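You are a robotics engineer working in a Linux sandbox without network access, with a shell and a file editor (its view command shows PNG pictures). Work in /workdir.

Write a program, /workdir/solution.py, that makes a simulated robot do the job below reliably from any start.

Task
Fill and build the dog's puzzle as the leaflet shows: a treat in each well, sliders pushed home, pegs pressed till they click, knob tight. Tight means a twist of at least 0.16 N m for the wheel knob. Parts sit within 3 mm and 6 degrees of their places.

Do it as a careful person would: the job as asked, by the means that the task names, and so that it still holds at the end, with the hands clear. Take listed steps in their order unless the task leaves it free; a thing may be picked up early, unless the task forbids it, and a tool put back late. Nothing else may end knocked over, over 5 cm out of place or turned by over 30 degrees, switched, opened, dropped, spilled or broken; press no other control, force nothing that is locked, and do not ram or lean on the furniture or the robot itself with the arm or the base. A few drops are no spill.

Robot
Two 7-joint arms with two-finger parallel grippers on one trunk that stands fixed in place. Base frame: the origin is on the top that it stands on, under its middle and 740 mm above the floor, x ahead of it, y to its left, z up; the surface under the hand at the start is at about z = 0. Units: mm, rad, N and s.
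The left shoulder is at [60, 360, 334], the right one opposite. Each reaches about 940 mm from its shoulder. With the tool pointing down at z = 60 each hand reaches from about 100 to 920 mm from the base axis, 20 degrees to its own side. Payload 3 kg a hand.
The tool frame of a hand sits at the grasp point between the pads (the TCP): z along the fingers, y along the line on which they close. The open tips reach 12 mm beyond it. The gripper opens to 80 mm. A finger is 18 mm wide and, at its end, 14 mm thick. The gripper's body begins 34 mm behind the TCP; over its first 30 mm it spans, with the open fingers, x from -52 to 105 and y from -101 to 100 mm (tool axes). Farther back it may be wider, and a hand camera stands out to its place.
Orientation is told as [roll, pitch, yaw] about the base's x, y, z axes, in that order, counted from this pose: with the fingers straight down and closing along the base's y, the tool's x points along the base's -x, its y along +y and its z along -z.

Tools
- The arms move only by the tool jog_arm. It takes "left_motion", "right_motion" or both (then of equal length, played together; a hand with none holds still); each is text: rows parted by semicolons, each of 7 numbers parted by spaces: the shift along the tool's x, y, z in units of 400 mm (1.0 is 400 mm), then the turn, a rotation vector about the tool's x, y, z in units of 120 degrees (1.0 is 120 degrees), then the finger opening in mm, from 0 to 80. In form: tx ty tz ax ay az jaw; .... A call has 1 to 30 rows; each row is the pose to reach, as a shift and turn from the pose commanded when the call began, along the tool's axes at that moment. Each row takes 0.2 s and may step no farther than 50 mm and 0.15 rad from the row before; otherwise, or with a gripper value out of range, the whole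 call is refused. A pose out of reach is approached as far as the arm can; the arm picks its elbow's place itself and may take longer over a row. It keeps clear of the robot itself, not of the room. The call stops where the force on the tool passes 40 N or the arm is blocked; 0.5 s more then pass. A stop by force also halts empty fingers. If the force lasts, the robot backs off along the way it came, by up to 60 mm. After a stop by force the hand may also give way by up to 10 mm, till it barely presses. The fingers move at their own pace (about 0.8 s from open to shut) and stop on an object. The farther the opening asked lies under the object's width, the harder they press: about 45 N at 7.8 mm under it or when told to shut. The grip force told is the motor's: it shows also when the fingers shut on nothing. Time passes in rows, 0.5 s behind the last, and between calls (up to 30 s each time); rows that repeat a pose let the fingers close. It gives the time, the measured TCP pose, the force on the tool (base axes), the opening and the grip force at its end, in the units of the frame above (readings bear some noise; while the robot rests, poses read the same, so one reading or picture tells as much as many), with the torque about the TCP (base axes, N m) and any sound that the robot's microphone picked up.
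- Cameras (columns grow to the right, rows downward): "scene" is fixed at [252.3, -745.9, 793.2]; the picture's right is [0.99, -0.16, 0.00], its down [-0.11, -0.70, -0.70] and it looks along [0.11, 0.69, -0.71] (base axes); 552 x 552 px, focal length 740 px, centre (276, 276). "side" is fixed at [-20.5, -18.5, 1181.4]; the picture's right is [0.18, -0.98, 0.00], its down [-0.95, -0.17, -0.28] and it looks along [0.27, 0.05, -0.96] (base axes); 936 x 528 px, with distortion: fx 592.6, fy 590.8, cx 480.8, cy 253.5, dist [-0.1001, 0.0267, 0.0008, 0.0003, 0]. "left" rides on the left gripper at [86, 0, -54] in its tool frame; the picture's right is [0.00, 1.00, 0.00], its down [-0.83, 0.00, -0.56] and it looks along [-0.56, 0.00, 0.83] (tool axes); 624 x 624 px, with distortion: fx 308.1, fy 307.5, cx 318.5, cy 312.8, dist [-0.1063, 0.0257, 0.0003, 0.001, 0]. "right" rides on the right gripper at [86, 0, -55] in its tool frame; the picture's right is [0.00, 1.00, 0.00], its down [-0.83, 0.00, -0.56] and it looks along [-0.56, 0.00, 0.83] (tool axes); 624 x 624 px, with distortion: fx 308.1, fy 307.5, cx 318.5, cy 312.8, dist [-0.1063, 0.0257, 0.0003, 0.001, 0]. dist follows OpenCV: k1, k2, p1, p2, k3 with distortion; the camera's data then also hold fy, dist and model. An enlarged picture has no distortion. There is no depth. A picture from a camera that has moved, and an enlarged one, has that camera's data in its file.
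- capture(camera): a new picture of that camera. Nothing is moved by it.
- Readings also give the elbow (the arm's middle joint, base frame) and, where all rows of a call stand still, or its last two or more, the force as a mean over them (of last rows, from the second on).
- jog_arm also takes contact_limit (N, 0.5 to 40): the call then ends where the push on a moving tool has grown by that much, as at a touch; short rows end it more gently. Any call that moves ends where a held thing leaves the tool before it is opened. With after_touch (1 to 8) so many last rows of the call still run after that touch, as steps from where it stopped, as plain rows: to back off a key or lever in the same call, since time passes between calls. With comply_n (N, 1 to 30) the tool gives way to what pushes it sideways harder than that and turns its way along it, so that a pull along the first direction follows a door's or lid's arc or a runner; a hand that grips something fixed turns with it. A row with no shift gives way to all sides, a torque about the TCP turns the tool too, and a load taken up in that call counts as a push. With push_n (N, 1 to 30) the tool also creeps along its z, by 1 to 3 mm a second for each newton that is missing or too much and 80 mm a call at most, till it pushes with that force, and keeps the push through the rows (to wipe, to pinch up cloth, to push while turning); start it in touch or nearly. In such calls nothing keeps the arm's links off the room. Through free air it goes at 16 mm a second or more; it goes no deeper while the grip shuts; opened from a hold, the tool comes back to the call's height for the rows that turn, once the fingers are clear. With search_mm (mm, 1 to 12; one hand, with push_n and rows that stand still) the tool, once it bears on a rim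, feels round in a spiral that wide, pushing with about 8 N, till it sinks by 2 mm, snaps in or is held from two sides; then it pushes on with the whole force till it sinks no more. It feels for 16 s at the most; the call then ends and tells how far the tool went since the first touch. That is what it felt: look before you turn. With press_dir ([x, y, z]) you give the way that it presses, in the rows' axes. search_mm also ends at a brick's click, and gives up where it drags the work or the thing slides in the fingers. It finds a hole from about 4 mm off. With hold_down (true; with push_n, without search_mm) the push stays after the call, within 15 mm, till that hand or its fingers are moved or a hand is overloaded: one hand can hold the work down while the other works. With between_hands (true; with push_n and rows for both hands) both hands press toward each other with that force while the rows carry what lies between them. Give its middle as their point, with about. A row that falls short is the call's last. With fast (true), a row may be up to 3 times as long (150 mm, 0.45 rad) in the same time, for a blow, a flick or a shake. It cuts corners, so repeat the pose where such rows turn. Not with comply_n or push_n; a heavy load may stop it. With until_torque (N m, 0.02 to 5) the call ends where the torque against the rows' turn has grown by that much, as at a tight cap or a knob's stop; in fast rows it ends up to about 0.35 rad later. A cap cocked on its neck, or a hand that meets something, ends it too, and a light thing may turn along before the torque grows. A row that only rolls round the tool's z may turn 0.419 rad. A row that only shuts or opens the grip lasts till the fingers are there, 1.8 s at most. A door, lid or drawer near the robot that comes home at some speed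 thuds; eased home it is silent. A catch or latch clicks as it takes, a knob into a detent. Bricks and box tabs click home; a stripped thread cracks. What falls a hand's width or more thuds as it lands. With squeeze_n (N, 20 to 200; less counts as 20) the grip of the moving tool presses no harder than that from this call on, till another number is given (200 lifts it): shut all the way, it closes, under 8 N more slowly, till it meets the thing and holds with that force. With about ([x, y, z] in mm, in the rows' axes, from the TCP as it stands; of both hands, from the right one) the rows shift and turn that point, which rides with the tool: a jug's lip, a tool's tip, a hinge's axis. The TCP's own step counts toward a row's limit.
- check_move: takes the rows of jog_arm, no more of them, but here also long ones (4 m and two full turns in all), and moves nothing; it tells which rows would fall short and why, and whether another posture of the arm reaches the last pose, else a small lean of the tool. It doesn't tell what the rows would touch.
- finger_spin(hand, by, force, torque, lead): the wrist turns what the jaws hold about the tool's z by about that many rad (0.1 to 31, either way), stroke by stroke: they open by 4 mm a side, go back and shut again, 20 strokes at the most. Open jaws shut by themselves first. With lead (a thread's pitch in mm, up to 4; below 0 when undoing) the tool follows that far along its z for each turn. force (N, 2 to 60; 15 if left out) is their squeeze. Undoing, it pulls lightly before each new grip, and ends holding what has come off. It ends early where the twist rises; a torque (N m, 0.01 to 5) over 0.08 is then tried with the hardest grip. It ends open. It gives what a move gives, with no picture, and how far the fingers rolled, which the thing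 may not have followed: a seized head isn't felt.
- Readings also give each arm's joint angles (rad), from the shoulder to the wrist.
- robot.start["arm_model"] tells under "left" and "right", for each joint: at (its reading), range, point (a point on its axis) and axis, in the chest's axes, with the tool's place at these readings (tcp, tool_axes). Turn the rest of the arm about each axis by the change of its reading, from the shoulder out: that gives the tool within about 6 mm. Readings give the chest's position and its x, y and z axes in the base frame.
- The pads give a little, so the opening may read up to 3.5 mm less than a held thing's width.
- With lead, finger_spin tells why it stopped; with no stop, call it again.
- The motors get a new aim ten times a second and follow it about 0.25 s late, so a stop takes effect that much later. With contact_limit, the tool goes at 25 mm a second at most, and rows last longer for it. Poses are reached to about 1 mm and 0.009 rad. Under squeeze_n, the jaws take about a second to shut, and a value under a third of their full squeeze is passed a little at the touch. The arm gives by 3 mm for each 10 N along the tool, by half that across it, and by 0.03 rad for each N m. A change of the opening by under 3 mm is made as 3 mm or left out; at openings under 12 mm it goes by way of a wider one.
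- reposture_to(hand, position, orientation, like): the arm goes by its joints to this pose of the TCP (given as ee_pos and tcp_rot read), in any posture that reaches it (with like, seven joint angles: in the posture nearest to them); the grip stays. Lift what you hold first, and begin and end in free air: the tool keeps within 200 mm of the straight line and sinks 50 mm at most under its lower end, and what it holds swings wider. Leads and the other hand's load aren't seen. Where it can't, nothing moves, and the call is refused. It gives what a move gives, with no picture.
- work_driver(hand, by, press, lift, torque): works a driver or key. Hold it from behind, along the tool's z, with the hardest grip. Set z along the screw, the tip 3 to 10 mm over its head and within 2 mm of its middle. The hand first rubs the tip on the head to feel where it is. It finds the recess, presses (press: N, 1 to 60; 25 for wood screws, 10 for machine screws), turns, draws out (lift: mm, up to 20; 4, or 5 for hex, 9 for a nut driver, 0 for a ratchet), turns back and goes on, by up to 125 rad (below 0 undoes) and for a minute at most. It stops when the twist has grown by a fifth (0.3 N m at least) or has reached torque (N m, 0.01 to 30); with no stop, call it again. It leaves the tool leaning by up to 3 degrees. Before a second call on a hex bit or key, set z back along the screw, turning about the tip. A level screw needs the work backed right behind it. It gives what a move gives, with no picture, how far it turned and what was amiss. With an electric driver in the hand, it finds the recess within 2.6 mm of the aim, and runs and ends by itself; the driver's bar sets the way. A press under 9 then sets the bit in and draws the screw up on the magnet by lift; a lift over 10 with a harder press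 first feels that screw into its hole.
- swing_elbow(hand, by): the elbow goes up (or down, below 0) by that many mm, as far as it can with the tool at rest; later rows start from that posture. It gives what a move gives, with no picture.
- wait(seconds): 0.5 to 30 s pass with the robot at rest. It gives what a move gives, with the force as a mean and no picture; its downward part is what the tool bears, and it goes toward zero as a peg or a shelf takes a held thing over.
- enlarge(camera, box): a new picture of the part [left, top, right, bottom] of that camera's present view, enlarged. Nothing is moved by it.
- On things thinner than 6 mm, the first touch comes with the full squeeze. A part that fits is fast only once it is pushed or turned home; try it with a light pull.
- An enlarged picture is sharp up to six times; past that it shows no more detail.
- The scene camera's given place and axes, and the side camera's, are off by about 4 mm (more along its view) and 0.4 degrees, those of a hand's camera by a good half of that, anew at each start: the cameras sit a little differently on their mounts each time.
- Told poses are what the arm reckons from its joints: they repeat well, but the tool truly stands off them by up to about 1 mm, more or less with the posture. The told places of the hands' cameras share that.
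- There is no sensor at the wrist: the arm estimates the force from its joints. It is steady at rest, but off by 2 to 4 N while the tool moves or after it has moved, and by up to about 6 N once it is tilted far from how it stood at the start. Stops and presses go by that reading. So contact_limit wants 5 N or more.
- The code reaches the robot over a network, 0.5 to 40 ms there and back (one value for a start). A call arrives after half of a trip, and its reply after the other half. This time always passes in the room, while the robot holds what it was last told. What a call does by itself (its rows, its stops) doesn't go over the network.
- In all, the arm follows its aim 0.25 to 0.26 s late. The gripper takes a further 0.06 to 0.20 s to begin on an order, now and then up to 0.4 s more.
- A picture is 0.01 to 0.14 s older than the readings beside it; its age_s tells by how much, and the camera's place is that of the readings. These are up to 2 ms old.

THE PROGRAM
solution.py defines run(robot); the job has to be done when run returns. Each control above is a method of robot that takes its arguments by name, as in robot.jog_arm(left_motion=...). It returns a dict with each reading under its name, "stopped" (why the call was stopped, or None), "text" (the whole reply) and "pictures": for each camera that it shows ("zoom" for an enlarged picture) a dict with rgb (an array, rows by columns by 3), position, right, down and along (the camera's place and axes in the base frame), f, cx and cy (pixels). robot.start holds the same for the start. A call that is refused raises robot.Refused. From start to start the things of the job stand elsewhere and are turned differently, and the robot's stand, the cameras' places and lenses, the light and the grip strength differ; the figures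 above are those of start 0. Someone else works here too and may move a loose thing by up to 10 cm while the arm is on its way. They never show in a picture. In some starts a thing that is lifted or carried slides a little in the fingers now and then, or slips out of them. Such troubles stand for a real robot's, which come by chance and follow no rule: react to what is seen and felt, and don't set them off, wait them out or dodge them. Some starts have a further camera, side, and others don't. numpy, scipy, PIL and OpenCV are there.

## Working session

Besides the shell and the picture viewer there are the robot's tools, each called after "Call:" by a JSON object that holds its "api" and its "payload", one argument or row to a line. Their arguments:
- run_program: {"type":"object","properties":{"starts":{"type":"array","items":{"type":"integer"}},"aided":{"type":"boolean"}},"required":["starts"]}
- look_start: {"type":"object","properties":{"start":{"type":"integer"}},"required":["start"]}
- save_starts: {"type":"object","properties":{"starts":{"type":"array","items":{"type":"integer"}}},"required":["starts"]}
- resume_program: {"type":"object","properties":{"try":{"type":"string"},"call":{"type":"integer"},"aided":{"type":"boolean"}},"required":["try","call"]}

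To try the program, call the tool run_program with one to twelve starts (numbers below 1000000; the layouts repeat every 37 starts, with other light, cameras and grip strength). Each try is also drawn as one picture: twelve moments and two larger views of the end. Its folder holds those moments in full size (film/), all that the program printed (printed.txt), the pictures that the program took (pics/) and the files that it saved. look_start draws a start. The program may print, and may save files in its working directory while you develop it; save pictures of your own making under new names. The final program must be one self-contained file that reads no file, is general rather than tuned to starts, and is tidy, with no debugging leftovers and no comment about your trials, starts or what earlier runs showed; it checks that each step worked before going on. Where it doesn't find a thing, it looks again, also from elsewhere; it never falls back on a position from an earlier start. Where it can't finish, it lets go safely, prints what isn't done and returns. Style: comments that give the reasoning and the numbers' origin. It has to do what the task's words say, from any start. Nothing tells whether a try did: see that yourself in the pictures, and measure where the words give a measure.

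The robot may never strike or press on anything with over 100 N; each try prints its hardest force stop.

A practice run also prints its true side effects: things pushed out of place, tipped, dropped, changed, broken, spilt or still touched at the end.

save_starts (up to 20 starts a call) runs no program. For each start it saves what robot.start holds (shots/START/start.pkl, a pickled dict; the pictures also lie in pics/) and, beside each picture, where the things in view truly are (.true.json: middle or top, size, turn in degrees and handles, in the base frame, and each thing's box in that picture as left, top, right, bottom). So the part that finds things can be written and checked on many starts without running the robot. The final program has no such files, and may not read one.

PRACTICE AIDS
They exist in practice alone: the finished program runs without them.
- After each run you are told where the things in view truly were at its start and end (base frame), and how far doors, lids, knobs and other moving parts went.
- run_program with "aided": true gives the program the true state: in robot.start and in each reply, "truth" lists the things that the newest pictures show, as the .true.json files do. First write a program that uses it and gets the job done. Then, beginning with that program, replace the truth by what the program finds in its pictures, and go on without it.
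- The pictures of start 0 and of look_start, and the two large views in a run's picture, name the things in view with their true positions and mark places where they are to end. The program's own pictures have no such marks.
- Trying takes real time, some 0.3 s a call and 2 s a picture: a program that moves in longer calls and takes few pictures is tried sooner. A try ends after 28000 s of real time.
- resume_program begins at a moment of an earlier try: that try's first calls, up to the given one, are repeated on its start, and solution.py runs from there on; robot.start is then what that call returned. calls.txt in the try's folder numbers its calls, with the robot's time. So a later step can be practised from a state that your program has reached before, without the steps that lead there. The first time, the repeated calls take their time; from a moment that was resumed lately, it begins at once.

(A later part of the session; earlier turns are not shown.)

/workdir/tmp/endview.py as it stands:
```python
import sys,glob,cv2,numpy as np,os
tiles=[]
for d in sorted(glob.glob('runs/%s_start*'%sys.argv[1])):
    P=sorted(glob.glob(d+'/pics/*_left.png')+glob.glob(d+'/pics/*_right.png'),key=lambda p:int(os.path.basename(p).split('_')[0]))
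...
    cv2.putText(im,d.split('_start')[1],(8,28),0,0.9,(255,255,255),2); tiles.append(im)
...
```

Call:
{"api": "run_program", "payload": {
  "starts": [1014,1015,1016,1017,1018,1019,1020,1021],
  "aided": false
}}

```text
start 1014: the program ran to its end; ended at 676 s after 523 calls; force stops 1, the hardest at 40 N; side effects: none; picture: runs/051_start1014/film.png
truly, at the start (base frame, mm): puzzle board middle [381.0, -137.0, 37.0], turned -89.0 degrees; round dog treat middle [375.0, 136.0, 16.0], turned 127.0 degrees; round dog treat middle [438.0, 258.0, 8.0], turned -173.0 degrees; round dog treat middle [564.0, 45.0, 8.0], turned -114.0 degrees; round dog treat middle [139.0, 171.0, 8.0], turned 158.0 degrees; round dog treat middle [205.0, 57.0, 8.0], turned -65.0 degrees; round dog treat middle [193.0, -48.0, 8.0], turned 127.0 degrees; round dog treat middle [631.0, 122.0, 8.0], turned -139.0 degrees; round dog treat middle [114.0, 214.0, 8.0], turned 92.0 degrees; window wheel middle [472.0, 138.0, 11.0], turned 175.0 degrees; wheel collar middle [195.0, 10.0, 5.0], turned 161.0 degrees; puzzle slider middle [331.0, -352.0, 14.0], turned -105.0 degrees; puzzle slider middle [128.0, -168.0, 14.0], turned -94.0 degrees; red cone middle [559.0, -356.0, 21.0], turned -30.0 degrees; yellow cone middle [413.0, -465.0, 21.0], turned 128.0 degrees; blue cone middle [302.0, -534.0, 21.0], turned -162.0 degrees
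truly, at the end (base frame, mm): puzzle board middle [382.0, -133.0, 37.0], turned -89.0 degrees; round dog treat middle [447.0, -250.0, 16.0], turned 95.0 degrees; round dog treat middle [441.0, -13.0, 16.0], turned 153.0 degrees; round dog treat middle [406.0, -160.0, 16.0], turned -83.0 degrees; round dog treat middle [318.0, -135.0, 16.0], turned -20.0 degrees; round dog treat middle [317.0, -81.0, 16.0], turned -78.0 degrees; round dog treat middle [405.0, -105.0, 16.0], turned 140.0 degrees; round dog treat middle [453.0, -132.0, 16.0], turned -124.0 degrees; round dog treat middle [319.0, -188.0, 16.0], turned -101.0 degrees; window wheel middle [422.0, -133.0, 42.0], turned -88.0 degrees; wheel collar middle [421.0, -132.0, 58.0], turned 102.0 degrees; puzzle slider middle [447.0, -249.0, 45.0], turned -89.0 degrees; puzzle slider middle [442.0, -14.0, 45.0], turned -89.0 degrees; red cone middle [317.0, -81.0, 45.0], turned 15.0 degrees; yellow cone middle [318.0, -135.0, 45.0], turned 143.0 degrees; blue cone middle [320.0, -189.0, 45.0], turned -88.0 degrees
The puzzle is filled and built.

start 1015: the program ran to its end; ended at 691 s after 533 calls; force stops 0; side effects: none; picture: runs/051_start1015/film.png
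truly, at the start (base frame, mm): puzzle board middle [317.0, -154.0, 37.0], turned -3.0 degrees; round dog treat middle [193.0, 197.0, 8.0], turned 39.0 degrees; round dog treat middle [455.0, 208.0, 8.0], turned 30.0 degrees; round dog treat middle [486.0, 118.0, 8.0], turned -138.0 degrees; round dog treat middle [129.0, 164.0, 8.0], turned 143.0 degrees; round dog treat middle [388.0, 52.0, 11.0], turned -172.0 degrees; round dog treat middle [362.0, 10.0, 8.0], turned 131.0 degrees; round dog treat middle [434.0, 257.0, 8.0], turned 99.0 degrees; round dog treat middle [593.0, -45.0, 8.0], turned -84.0 degrees; window wheel middle [596.0, 178.0, 11.0], turned 49.0 degrees; wheel collar middle [419.0, 108.0, 5.0], turned 108.0 degrees; puzzle slider middle [251.0, -321.0, 14.0], turned 165.0 degrees; puzzle slider middle [568.0, -298.0, 14.0], turned -49.0 degrees; red cone middle [343.0, -514.0, 21.0], turned 150.0 degrees; yellow cone middle [424.0, -526.0, 21.0], turned 49.0 degrees; blue cone middle [396.0, -427.0, 21.0], turned -60.0 degrees
truly, at the end (base frame, mm): puzzle board middle [314.0, -152.0, 37.0], turned -3.0 degrees; round dog treat middle [311.0, -216.0, 16.0], turned 7.0 degrees; round dog treat middle [318.0, -80.0, 16.0], turned -13.0 degrees; round dog treat middle [289.0, -125.0, 16.0], turned 162.0 degrees; round dog treat middle [366.0, -220.0, 16.0], turned -65.0 degrees; round dog treat middle [258.0, -213.0, 16.0], turned -138.0 degrees; round dog treat middle [342.0, -129.0, 16.0], turned 160.0 degrees; round dog treat middle [436.0, -96.0, 16.0], turned 69.0 degrees; round dog treat middle [199.0, -84.0, 16.0], turned -112.0 degrees; window wheel middle [317.0, -112.0, 42.0], turned -2.0 degrees; wheel collar middle [317.0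, -112.0, 58.0], turned 94.0 degrees; puzzle slider middle [435.0, -95.0, 45.0], turned 177.0 degrees; puzzle slider middle [199.0, -84.0, 45.0], turned 177.0 degrees; red cone middle [258.0, -214.0, 45.0], turned -105.0 degrees; yellow cone middle [311.0, -217.0, 45.0], turned 78.0 degrees; blue cone middle [365.0, -219.0, 45.0], turned -15.0 degrees
The puzzle is filled and built.

start 1016: the program ran to its end; ended at 836 s after 680 calls; force stops 1, the hardest at 40 N; side effects: none; picture: runs/051_start1016/film.png
truly, at the start (base frame, mm): puzzle board middle [274.0, -168.0, 37.0], turned -176.0 degrees; round dog treat middle [202.0, 368.0, 8.0], turned -2.0 degrees; round dog treat middle [316.0, 363.0, 8.0], turned -34.0 degrees; round dog treat middle [538.0, 334.0, 8.0], turned 88.0 degrees; round dog treat middle [351.0, 49.0, 8.0], turned 118.0 degrees; round dog treat middle [356.0, 430.0, 8.0], turned 153.0 degrees; round dog treat middle [179.0, 300.0, 16.0], turned -162.0 degrees; round dog treat middle [395.0, 163.0, 11.0], turned 21.0 degrees; round dog treat middle [220.0, 94.0, 11.0], turned -179.0 degrees; window wheel middle [467.0, 56.0, 11.0], turned -95.0 degrees; wheel collar middle [401.0, 145.0, 5.0], turned -117.0 degrees; puzzle slider middle [284.0, -344.0, 14.0], turned -104.0 degrees; puzzle slider middle [512.0, -157.0, 14.0], turned 156.0 degrees; red cone middle [652.0, -383.0, 21.0], turned 137.0 degrees; yellow cone middle [543.0, -328.0, 21.0], turned -6.0 degrees; blue cone middle [321.0, -410.0, 21.0], turned 156.0 degrees
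truly, at the end (base frame, mm): puzzle board middle [271.0, -166.0, 37.0], turned -176.0 degrees; round dog treat middle [321.0, -98.0, 16.0], turned 87.0 degrees; round dog treat middle [158.0, -237.0, 16.0], turned 26.0 degrees; round dog treat middle [276.0, -237.0, 16.0], turned 29.0 degrees; round dog treat middle [300.0, -189.0, 16.0], turned 132.0 degrees; round dog treat middle [247.0, -193.0, 16.0], turned -49.0 degrees; round dog treat middle [266.0, -102.0, 16.0], turned -57.0 degrees; round dog treat middle [393.0, -219.0, 16.0], turned -78.0 degrees; round dog treat middle [212.0, -108.0, 16.0], turned 169.0 degrees; window wheel middle [274.0, -206.0, 42.0], turned -176.0 degrees; wheel collar middle [274.0, -207.0, 58.0], turned -163.0 degrees; puzzle slider middle [158.0, -238.0, 45.0], turned -176.0 degrees; puzzle slider middle [394.0, -220.0, 45.0], turned -176.0 degrees; red cone middle [320.0, -99.0, 45.0], turned 162.0 degrees; yellow cone middle [266.0, -102.0, 45.0], turned 129.0 degrees; blue cone middle [212.0, -106.0, 45.0], turned -144.0 degrees
treat 8: the treat is no longer where it was seen
The puzzle is filled and built.

start 1017: the program ran to its end; ended at 708 s after 569 calls; force stops 0; side effects: none; picture: runs/051_start1017/film.png
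truly, at the start (base frame, mm): puzzle board middle [393.0, -33.0, 37.0], turned -92.0 degrees; round dog treat middle [212.0, 404.0, 8.0], turned -137.0 degrees; round dog treat middle [590.0, 452.0, 8.0], turned -28.0 degrees; round dog treat middle [372.0, 367.0, 16.0], turned -36.0 degrees; round dog treat middle [530.0, 458.0, 8.0], turned -172.0 degrees; round dog treat middle [184.0, 111.0, 8.0], turned -61.0 degrees; round dog treat middle [622.0, 326.0, 8.0], turned 152.0 degrees; round dog treat middle [425.0, 347.0, 8.0], turned -163.0 degrees; round dog treat middle [235.0, 185.0, 8.0], turned 121.0 degrees; window wheel middle [535.0, 228.0, 11.0], turned -78.0 degrees; wheel collar middle [546.0, 132.0, 5.0], turned 9.0 degrees; puzzle slider middle [234.0, -34.0, 14.0], turned 139.0 degrees; puzzle slider middle [559.0, -170.0, 14.0], turned 161.0 degrees; red cone middle [138.0, -162.0, 21.0], turned -99.0 degrees; yellow cone middle [294.0, -513.0, 21.0], turned 84.0 degrees; blue cone middle [424.0, -420.0, 21.0], turned 87.0 degrees
truly, at the end (base frame, mm): puzzle board middle [393.0, -34.0, 37.0], turned -92.0 degrees; round dog treat middle [328.0, -86.0, 16.0], turned 14.0 degrees; round dog treat middle [465.0, -36.0, 16.0], turned -42.0 degrees; round dog treat middle [331.0, 22.0, 16.0], turned -82.0 degrees; round dog treat middle [417.0, -62.0, 16.0], turned 174.0 degrees; round dog treat middle [450.0, -155.0, 16.0], turned -125.0 degrees; round dog treat middle [419.0, -8.0, 16.0], turned 116.0 degrees; round dog treat middle [329.0, -33.0, 16.0], turned -148.0 degrees; round dog treat middle [459.0, 82.0, 16.0], turned 76.0 degrees; window wheel middle [433.0, -35.0, 42.0], turned -91.0 degrees; wheel collar middle [433.0, -36.0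, 58.0], turned -7.0 degrees; puzzle slider middle [452.0, -154.0, 45.0], turned 88.0 degrees; puzzle slider middle [459.0, 82.0, 45.0], turned -92.0 degrees; red cone middle [331.0, 22.0, 45.0], turned -99.0 degrees; yellow cone middle [329.0, -32.0, 45.0], turned -156.0 degrees; blue cone middle [328.0, -86.0, 45.0], turned 147.0 degrees
treat 4: the treat is no longer where it was seen
The puzzle is filled and built.

start 1018: the program ran to its end; ended at 717 s after 563 calls; force stops 0; side effects: none; picture: runs/051_start1018/film.png
truly, at the start (base frame, mm): puzzle board middle [382.0, 264.0, 37.0], turned -86.0 degrees; round dog treat middle [454.0, 685.0, 8.0], turned 26.0 degrees; round dog treat middle [124.0, 604.0, 8.0], turned -56.0 degrees; round dog treat middle [458.0, 606.0, 8.0], turned 60.0 degrees; round dog treat middle [97.0, 661.0, 8.0], turned 36.0 degrees; round dog treat middle [100.0, 476.0, 8.0], turned -97.0 degrees; round dog treat middle [564.0, 339.0, 8.0], turned 168.0 degrees; round dog treat middle [428.0, 501.0, 8.0], turned 90.0 degrees; round dog treat middle [516.0, 455.0, 8.0], turned 163.0 degrees; window wheel middle [555.0, 547.0, 11.0], turned -89.0 degrees; wheel collar middle [494.0, 756.0, 5.0], turned 140.0 degrees; puzzle slider middle [247.0, 6.0, 14.0], turned -174.0 degrees; puzzle slider middle [455.0, -102.0, 14.0], turned -34.0 degrees; red cone middle [550.0, -27.0, 21.0], turned -179.0 degrees; yellow cone middle [556.0, 178.0, 21.0], turned -23.0 degrees; blue cone middle [217.0, 137.0, 21.0], turned 20.0 degrees
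truly, at the end (base frame, mm): puzzle board middle [380.0, 262.0, 37.0], turned -86.0 degrees; round dog treat middle [406.0, 238.0, 16.0], turned -79.0 degrees; round dog treat middle [317.0, 257.0, 16.0], turned -130.0 degrees; round dog treat middle [450.0, 267.0, 16.0], turned 31.0 degrees; round dog treat middle [311.0, 312.0, 16.0], turned -24.0 degrees; round dog treat middle [320.0, 204.0, 16.0], turned 114.0 degrees; round dog treat middle [402.0, 291.0, 16.0], turned 138.0 degrees; round dog treat middle [450.0, 150.0, 16.0], turned 47.0 degrees; round dog treat middle [435.0, 385.0, 16.0], turned 178.0 degrees; window wheel middle [420.0, 266.0, 42.0], turned -86.0 degrees; wheel collar middle [420.0, 265.0, 58.0], turned 95.0 degrees; puzzle slider middle [435.0, 384.0, 45.0], turned -86.0 degrees; puzzle slider middle [452.0, 149.0, 45.0], turned -86.0 degrees; red cone middle [312.0, 312.0, 45.0], turned -149.0 degrees; yellow cone middle [317.0, 257.0, 45.0], turned 22.0 degrees; blue cone middle [320.0, 204.0, 45.0], turned 50.0 degrees
The puzzle is filled and built.

start 1019: the program ran to its end; ended at 826 s after 635 calls; force stops 1, the hardest at 40 N; side effects: none; picture: runs/051_start1019/film.png
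truly, at the start (base frame, mm): puzzle board middle [315.0, -210.0, 37.0], turned -85.0 degrees; round dog treat middle [390.0, 290.0, 8.0], turned -88.0 degrees; round dog treat middle [176.0, 113.0, 8.0], turned -12.0 degrees; round dog treat middle [287.0, 51.0, 16.0], turned -46.0 degrees; round dog treat middle [272.0, 252.0, 11.0], turned -59.0 degrees; round dog treat middle [382.0, 42.0, 8.0], turned 82.0 degrees; round dog treat middle [344.0, 49.0, 11.0], turned -88.0 degrees; round dog treat middle [87.0, 215.0, 8.0], turned -90.0 degrees; round dog treat middle [332.0, 311.0, 8.0], turned -48.0 degrees; window wheel middle [566.0, 122.0, 11.0], turned 105.0 degrees; wheel collar middle [490.0, -84.0, 5.0], turned 170.0 degrees; puzzle slider middle [464.0, -517.0, 14.0], turned -167.0 degrees; puzzle slider middle [190.0, -582.0, 14.0], turned 76.0 degrees; red cone middle [334.0, -452.0, 21.0], turned -19.0 degrees; yellow cone middle [262.0, -461.0, 21.0], turned 28.0 degrees; blue cone middle [286.0, -577.0, 21.0], turned 110.0 degrees
truly, at the end (base frame, mm): puzzle board middle [314.0, -209.0, 37.0], turned -85.0 degrees; round dog treat middle [342.0, -232.0, 16.0], turned 134.0 degrees; round dog treat middle [385.0, -202.0, 16.0], turned -31.0 degrees; round dog treat middle [251.0, -214.0, 16.0], turned -167.0 degrees; round dog treat middle [337.0, -180.0, 16.0], turned 59.0 degrees; round dog treat middle [255.0, -269.0, 16.0], turned 168.0 degrees; round dog treat middle [387.0, -320.0, 16.0], turned -48.0 degrees; window wheel middle [355.0, -205.0, 42.0], turned -85.0 degrees; wheel collar middle [354.0, -206.0, 58.0], turned 142.0 degrees; puzzle slider middle [365.0, -86.0, 45.0], turned -85.0 degrees; puzzle slider middle [388.0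, -320.0, 45.0], turned 95.0 degrees; red cone middle [246.0, -161.0, 45.0], turned 41.0 degrees; yellow cone middle [250.0, -215.0, 45.0], turned 148.0 degrees; blue cone middle [256.0, -268.0, 45.0], turned 110.0 degrees; wheel knob middle [354.0, -205.0, 72.0], turned 2.0 degrees; stop peg middle [317.0, -327.0, 36.0], turned -53.0 degrees
treat 1: the treat is no longer where it was seen
The puzzle is filled and built.

start 1020: the program ran to its end; ended at 661 s after 563 calls; force stops 0; side effects: none; picture: runs/051_start1020/film.png
truly, at the start (base frame, mm): puzzle board middle [400.0, 171.0, 37.0], turned -89.0 degrees; round dog treat middle [496.0, 377.0, 8.0], turned 12.0 degrees; round dog treat middle [397.0, 531.0, 16.0], turned -121.0 degrees; round dog treat middle [348.0, 449.0, 16.0], turned -152.0 degrees; round dog treat middle [132.0, 568.0, 8.0], turned -59.0 degrees; round dog treat middle [201.0, 487.0, 8.0], turned 57.0 degrees; round dog treat middle [170.0, 289.0, 8.0], turned 78.0 degrees; round dog treat middle [568.0, 436.0, 8.0], turned 125.0 degrees; round dog treat middle [498.0, 431.0, 8.0], turned -80.0 degrees; window wheel middle [681.0, 439.0, 11.0], turned -131.0 degrees; wheel collar middle [322.0, 644.0, 5.0], turned 57.0 degrees; puzzle slider middle [555.0, 218.0, 14.0], turned -56.0 degrees; puzzle slider middle [120.0, -11.0, 14.0], turned -57.0 degrees; red cone middle [398.0, -98.0, 21.0], turned 52.0 degrees; yellow cone middle [252.0, -57.0, 21.0], turned -32.0 degrees; blue cone middle [310.0, -287.0, 21.0], turned 14.0 degrees
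truly, at the end (base frame, mm): puzzle board middle [399.0, 171.0, 37.0], turned -89.0 degrees; round dog treat middle [469.0, 171.0, 16.0], turned -19.0 degrees; round dog treat middle [459.0, 291.0, 16.0], turned -151.0 degrees; round dog treat middle [464.0, 54.0, 16.0], turned 146.0 degrees; round dog treat middle [333.0, 223.0, 16.0], turned 163.0 degrees; round dog treat middle [334.0, 170.0, 16.0], turned -79.0 degrees; round dog treat middle [337.0, 116.0, 16.0], turned 17.0 degrees; round dog treat middle [424.0, 199.0, 16.0], turned 79.0 degrees; round dog treat middle [425.0, 145.0, 16.0], turned -66.0 degrees; window wheel middle [440.0, 172.0, 42.0], turned -89.0 degrees; wheel collar middle [439.0, 171.0, 58.0], turned -18.0 degrees; puzzle slider middle [464.0, 53.0, 45.0], turned -89.0 degrees; puzzle slider middle [460.0, 290.0, 45.0], turned -89.0 degrees; red cone middle [335.0, 223.0, 45.0], turned 81.0 degrees; yellow cone middle [336.0, 169.0, 45.0], turned 58.0 degrees; blue cone middle [337.0, 116.0, 45.0], turned 74.0 degrees
treat 6: the treat slipped out of the fingers
The puzzle is filled and built.

start 1021: the program ran to its end; ended at 717 s after 552 calls; force stops 0; side effects: none; picture: runs/051_start1021/film.png
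truly, at the start (base frame, mm): puzzle board middle [340.0, 124.0, 37.0], turned -2.0 degrees; round dog treat middle [522.0, 330.0, 8.0], turned -32.0 degrees; round dog treat middle [459.0, 345.0, 8.0], turned 105.0 degrees; round dog treat middle [148.0, 502.0, 8.0], turned 110.0 degrees; round dog treat middle [352.0, 360.0, 16.0], turned -113.0 degrees; round dog treat middle [452.0, 276.0, 8.0], turned -159.0 degrees; round dog treat middle [531.0, 141.0, 8.0], turned 84.0 degrees; round dog treat middle [199.0, 359.0, 8.0], turned 85.0 degrees; round dog treat middle [317.0, 426.0, 16.0], turned -157.0 degrees; window wheel middle [632.0, 400.0, 11.0], turned -30.0 degrees; wheel collar middle [300.0, 522.0, 5.0], turned 104.0 degrees; puzzle slider middle [360.0, -81.0, 14.0], turned 160.0 degrees; puzzle slider middle [283.0, -313.0, 14.0], turned 112.0 degrees; red cone middle [199.0, -304.0, 21.0], turned 6.0 degrees; yellow cone middle [208.0, -111.0, 21.0], turned 1.0 degrees; blue cone middle [440.0, -292.0, 21.0], turned 89.0 degrees
truly, at the end (base frame, mm): puzzle board middle [342.0, 124.0, 37.0], turned -2.0 degrees; round dog treat middle [225.0, 190.0, 16.0], turned 135.0 degrees; round dog treat middle [340.0, 60.0, 16.0], turned -34.0 degrees; round dog treat middle [369.0, 146.0, 16.0], turned -131.0 degrees; round dog treat middle [344.0, 195.0, 16.0], turned -159.0 degrees; round dog treat middle [393.0, 58.0, 16.0], turned 101.0 degrees; round dog treat middle [286.0, 62.0, 16.0], turned 161.0 degrees; window wheel middle [343.0, 164.0, 42.0], turned -2.0 degrees; wheel collar middle [342.0, 164.0, 58.0], turned 30.0 degrees; puzzle slider middle [225.0, 190.0, 45.0], turned 178.0 degrees; puzzle slider middle [462.0, 183.0, 45.0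], turned -2.0 degrees; red cone middle [285.0, 62.0, 45.0], turned -24.0 degrees; yellow cone middle [340.0, 60.0, 45.0], turned 46.0 degrees; blue cone middle [393.0, 58.0, 45.0], turned 119.0 degrees; wheel knob middle [343.0, 164.0, 72.0], turned -21.0 degrees; stop peg middle [223.0, 120.0, 36.0], turned -86.0 degrees
treat 7: the treat stays 1.2 mm above its seat
The puzzle is filled and built.
```

```bash
cd /workdir; cmp solution.py tmp/solution_clean_1200.py && echo same; python3 tmp/tol.py <<'E' | sed 's/np.float64//g'
1014|382 -133 -89|t 447 -250,t 441 -13,t 406 -160,t 318 -135,t 317 -81,t 405 -105,t 453 -132,t 319 -188,w 422 -133 -88,c 421 -132,s 447 -249 -89,s 442 -14 -89,r 317 -81,y 318 -135,b 320 -189
1015|314 -152 -3|t 311 -216,t 318 -80,t 289 -125,t 366 -220,t 258 -213,t 342 -129,t 436 -96,t 199 -84,w 317 -112 -2,c 317 -112,s 435 -95 177,s 199 -84 177,r 258 -214,y 311 -217,b 365 -219
1016|271 -166 -176|t 321 -98,t 158 -237,t 276 -237,t 300 -189,t 247 -193,t 266 -102,t 393 -219,t 212 -108,w 274 -206 -176,c 274 -207,s 158 -238 -176,s 394 -220 -176,r 320 -99,y 266 -102,b 212 -106
1017|393 -34 -92|t 328 -86,t 465 -36,t 331 22,t 417 -62,t 450 -155,t 419 -8,t 329 -33,t 459 82,w 433 -35 -91,c 433 -36,s 452 -154 88,s 459 82 -92,r 331 22,y 329 -32,b 328 -86
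1018|380 262 -86|t 406 238,t 317 257,t 450 267,t 311 312,t 320 204,t 402 291,t 450 150,t 435 385,w 420 266 -86,c 420 265,s 435 384 -86,s 452 149 -86,r 312 312,y 317 257,b 320 204
1019|314 -209 -85|t 342 -232,t 385 -202,t 251 -214,t 337 -180,t 255 -269,t 387 -320,w 355 -205 -85,c 354 -206,s 365 -86 -85,s 388 -320 95,r 246 -161,y 250 -215,b 256 -268,k 354 -205,p 317 -327
1020|399 171 -89|t 469 171,t 459 291,t 464 54,t 333 223,t 334 170,t 337 116,t 424 199,t 425 145,w 440 172 -89,c 439 171,s 464 53 -89,s 460 290 -89,r 335 223,y 336 169,b 337 116
1021|342 124 -2|t 225 190,t 340 60,t 369 146,t 344 195,t 393 58,t 286 62,w 343 164 -2,c 342 164,s 225 190 178,s 462 183 -2,r 285 62,y 340 60,b 393 58,k 343 164,p 223 120
E
sed -i 's/(520,520)/(380,380)/; s/%3: tiles/%4: tiles/; s/tiles\[i:i+3\]) for i in range(0,len(tiles),3)/tiles[i:i+4]) for i in range(0,len(tiles),4)/' tmp/endview.py; python3 tmp/endview.py 051
```

```text
same
1014 {'t': 1.3, 'w': 0.8, 'c': 1.0, 's': 0.9, 'r': 0.7, 'y': 0.7, 'b': 1.1} turns [(0.8), (-0.2), (-0.2)]
1015 {'t': 1.9, 'w': 1.0, 'c': 1.0, 's': 0.8, 'r': 1.3, 'y': 1.1, 'b': 0.5} turns [(0.8), (-0.2), (-0.2)]
1016 {'t': 1.7, 'w': 0.1, 'c': 1.1, 's': 1.4, 'r': 1.0, 'y': 0.2, 'b': 0.4} turns [(-0.4), (-0.4), (-0.4)]
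1017 {'t': 1.8, 'w': 0.2, 'c': 0.8, 's': 0.7, 'r': 0.3, 'y': 0.1, 'b': 0.6} turns [(0.8), (-0.2), (-0.2)]
1018 {'t': 2.0, 'w': 1.1, 'c': 0.1, 's': 1.8, 'r': 0.9, 'y': 0.9, 'b': 0.6} turns [(-0.2), (-0.2), (-0.2)]
1019 {'t': 1.7, 'w': 1.2, 'c': 0.9, 's': 1.1, 'r': 1.0, 'y': 0.3, 'b': 1.0, 'k': 0.2, 'p': 0.4} turns [(-0.5), (-0.5), (-0.5)]
1020 {'t': 1.6, 'w': 1.1, 'c': 0.6, 's': 1.6, 'r': 1.3, 'y': 1.4, 'b': 1.2} turns [(0.2), (0.2), (0.2)]
1021 {'t': 1.8, 'w': 0.2, 'c': 1.2, 's': 1.0, 'r': 1.3, 'y': 0.2, 'b': 1.2, 'k': 0.2, 'p': 1.0} turns [(-0.3), (-0.4), (-0.3)]
```

View /workdir/tmp/end.png

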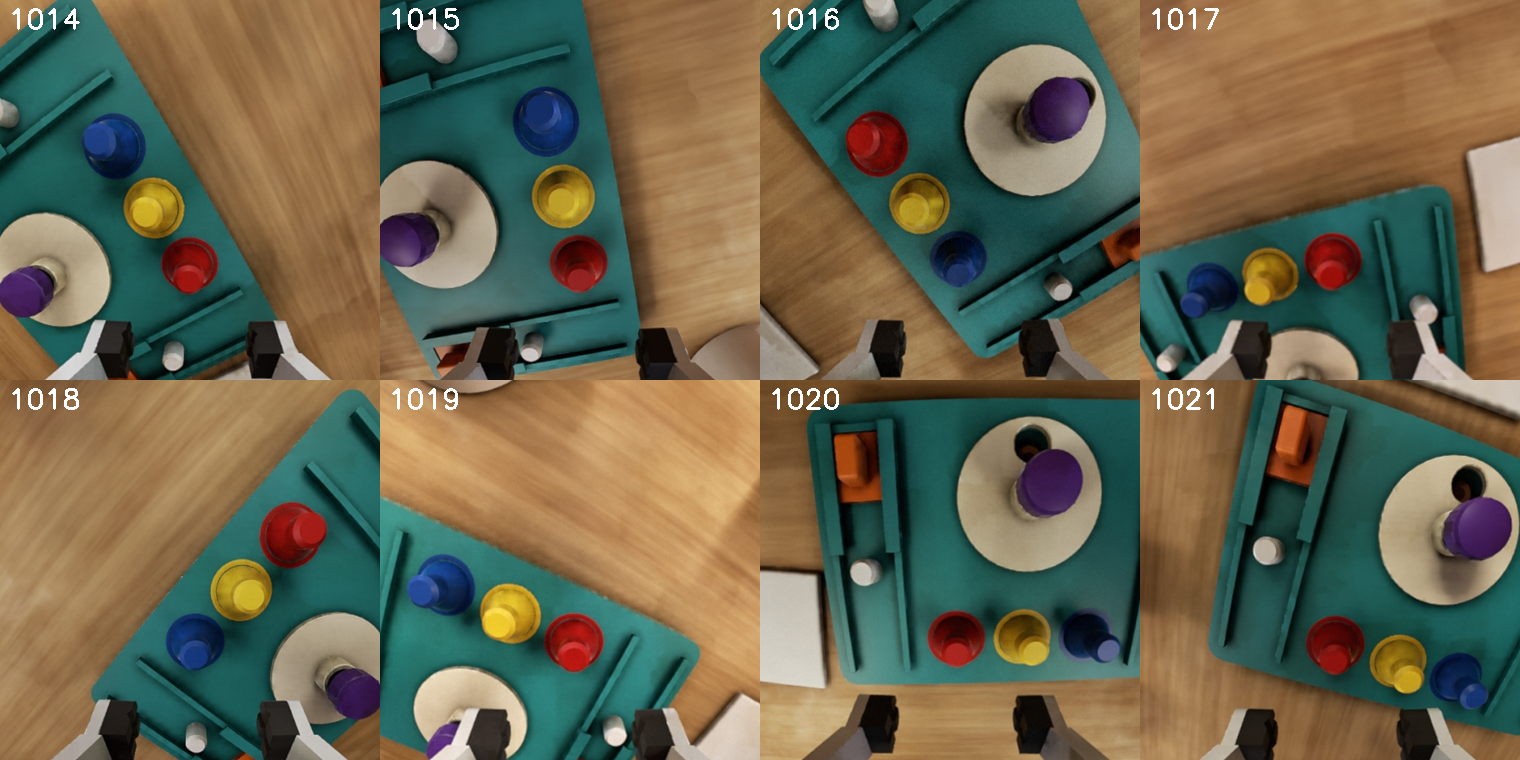

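```bash
cd /workdir; cmp solution.py tmp/solution_clean_1200.py && echo same; wc solution.py; cat tmp/tol.py; cat tmp/endview.py; ls
```

```text
same
  2625  15921 130119 solution.py
# usage: lines "start | bx by byaw | t x y, ... | other name x y [yaw], ..."
import sys,numpy as np,math
sys.path.insert(0,'/workdir'); import solution as S
H={}
for p in S.PLACES: H.setdefault(p.kind.name,[]).append(p.home[:2])
K={'t':'treat','w':'wheel','c':'collar','k':'knob','s':'slider','p':'peg','r':'red cone','y':'yellow cone','b':'blue cone'}
for line in sys.stdin:
    if not line.strip(): continue
    n,b,rest=line.split('|'); bx,by,a=map(float,b.split())
    items=[(x.split()[0],np.array(list(map(float,x.split()[1:3]))),x.split()[3:]) for x in rest.split(',')]
    def errs(a):
        R=S.turn_z(math.radians(a))[:2,:2]
        return [min(np.linalg.norm(R.T@(p-[bx,by])-h) for h in H[K[k]]) for k,p,_ in items]
    # the told turn is rounded to a degree: take the one within that rounding that suits the fixed parts
    fixed=[k in 'wcksp' for k,_,_ in items]
    a=min(np.arange(a-.5,a+.51,.05),key=lambda a:sum(e*e for e,f in zip(errs(a),fixed) if f))
    e=errs(a); out={}
    for (k,_,y),v in zip(items,e): out[k]=max(out.get(k,0),round(float(v),1))
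    print(n,out,'turns',[round((float(y[0])-a+90)%180-90,1) if k=='s' else round((float(y[0])-a+180)%360-180,1) for k,_,y in items if y])
import sys,glob,cv2,numpy as np,os
tiles=[]
for d in sorted(glob.glob('runs/%s_start*'%sys.argv[1])):
    P=sorted(glob.glob(d+'/pics/*_left.png')+glob.glob(d+'/pics/*_right.png'),key=lambda p:int(os.path.basename(p).split('_')[0]))
    im=cv2.imread(P[-1]); im=cv2.resize(im[0:470,77:547],(380,380),interpolation=cv2.INTER_CUBIC)
    cv2.putText(im,d.split('_start')[1],(8,28),0,0.9,(255,255,255),2); tiles.append(im)
while len(tiles)%4: tiles.append(np.zeros_like(tiles[0]))
cv2.imwrite('tmp/end.png',np.vstack([np.hstack(tiles[i:i+4]) for i in range(0,len(tiles),4)]))
__pycache__
dev
pics
runs
shots
solution.py
src
src_bak_0030
src_bak_0345
src_bak_1130
start0
tmp
```

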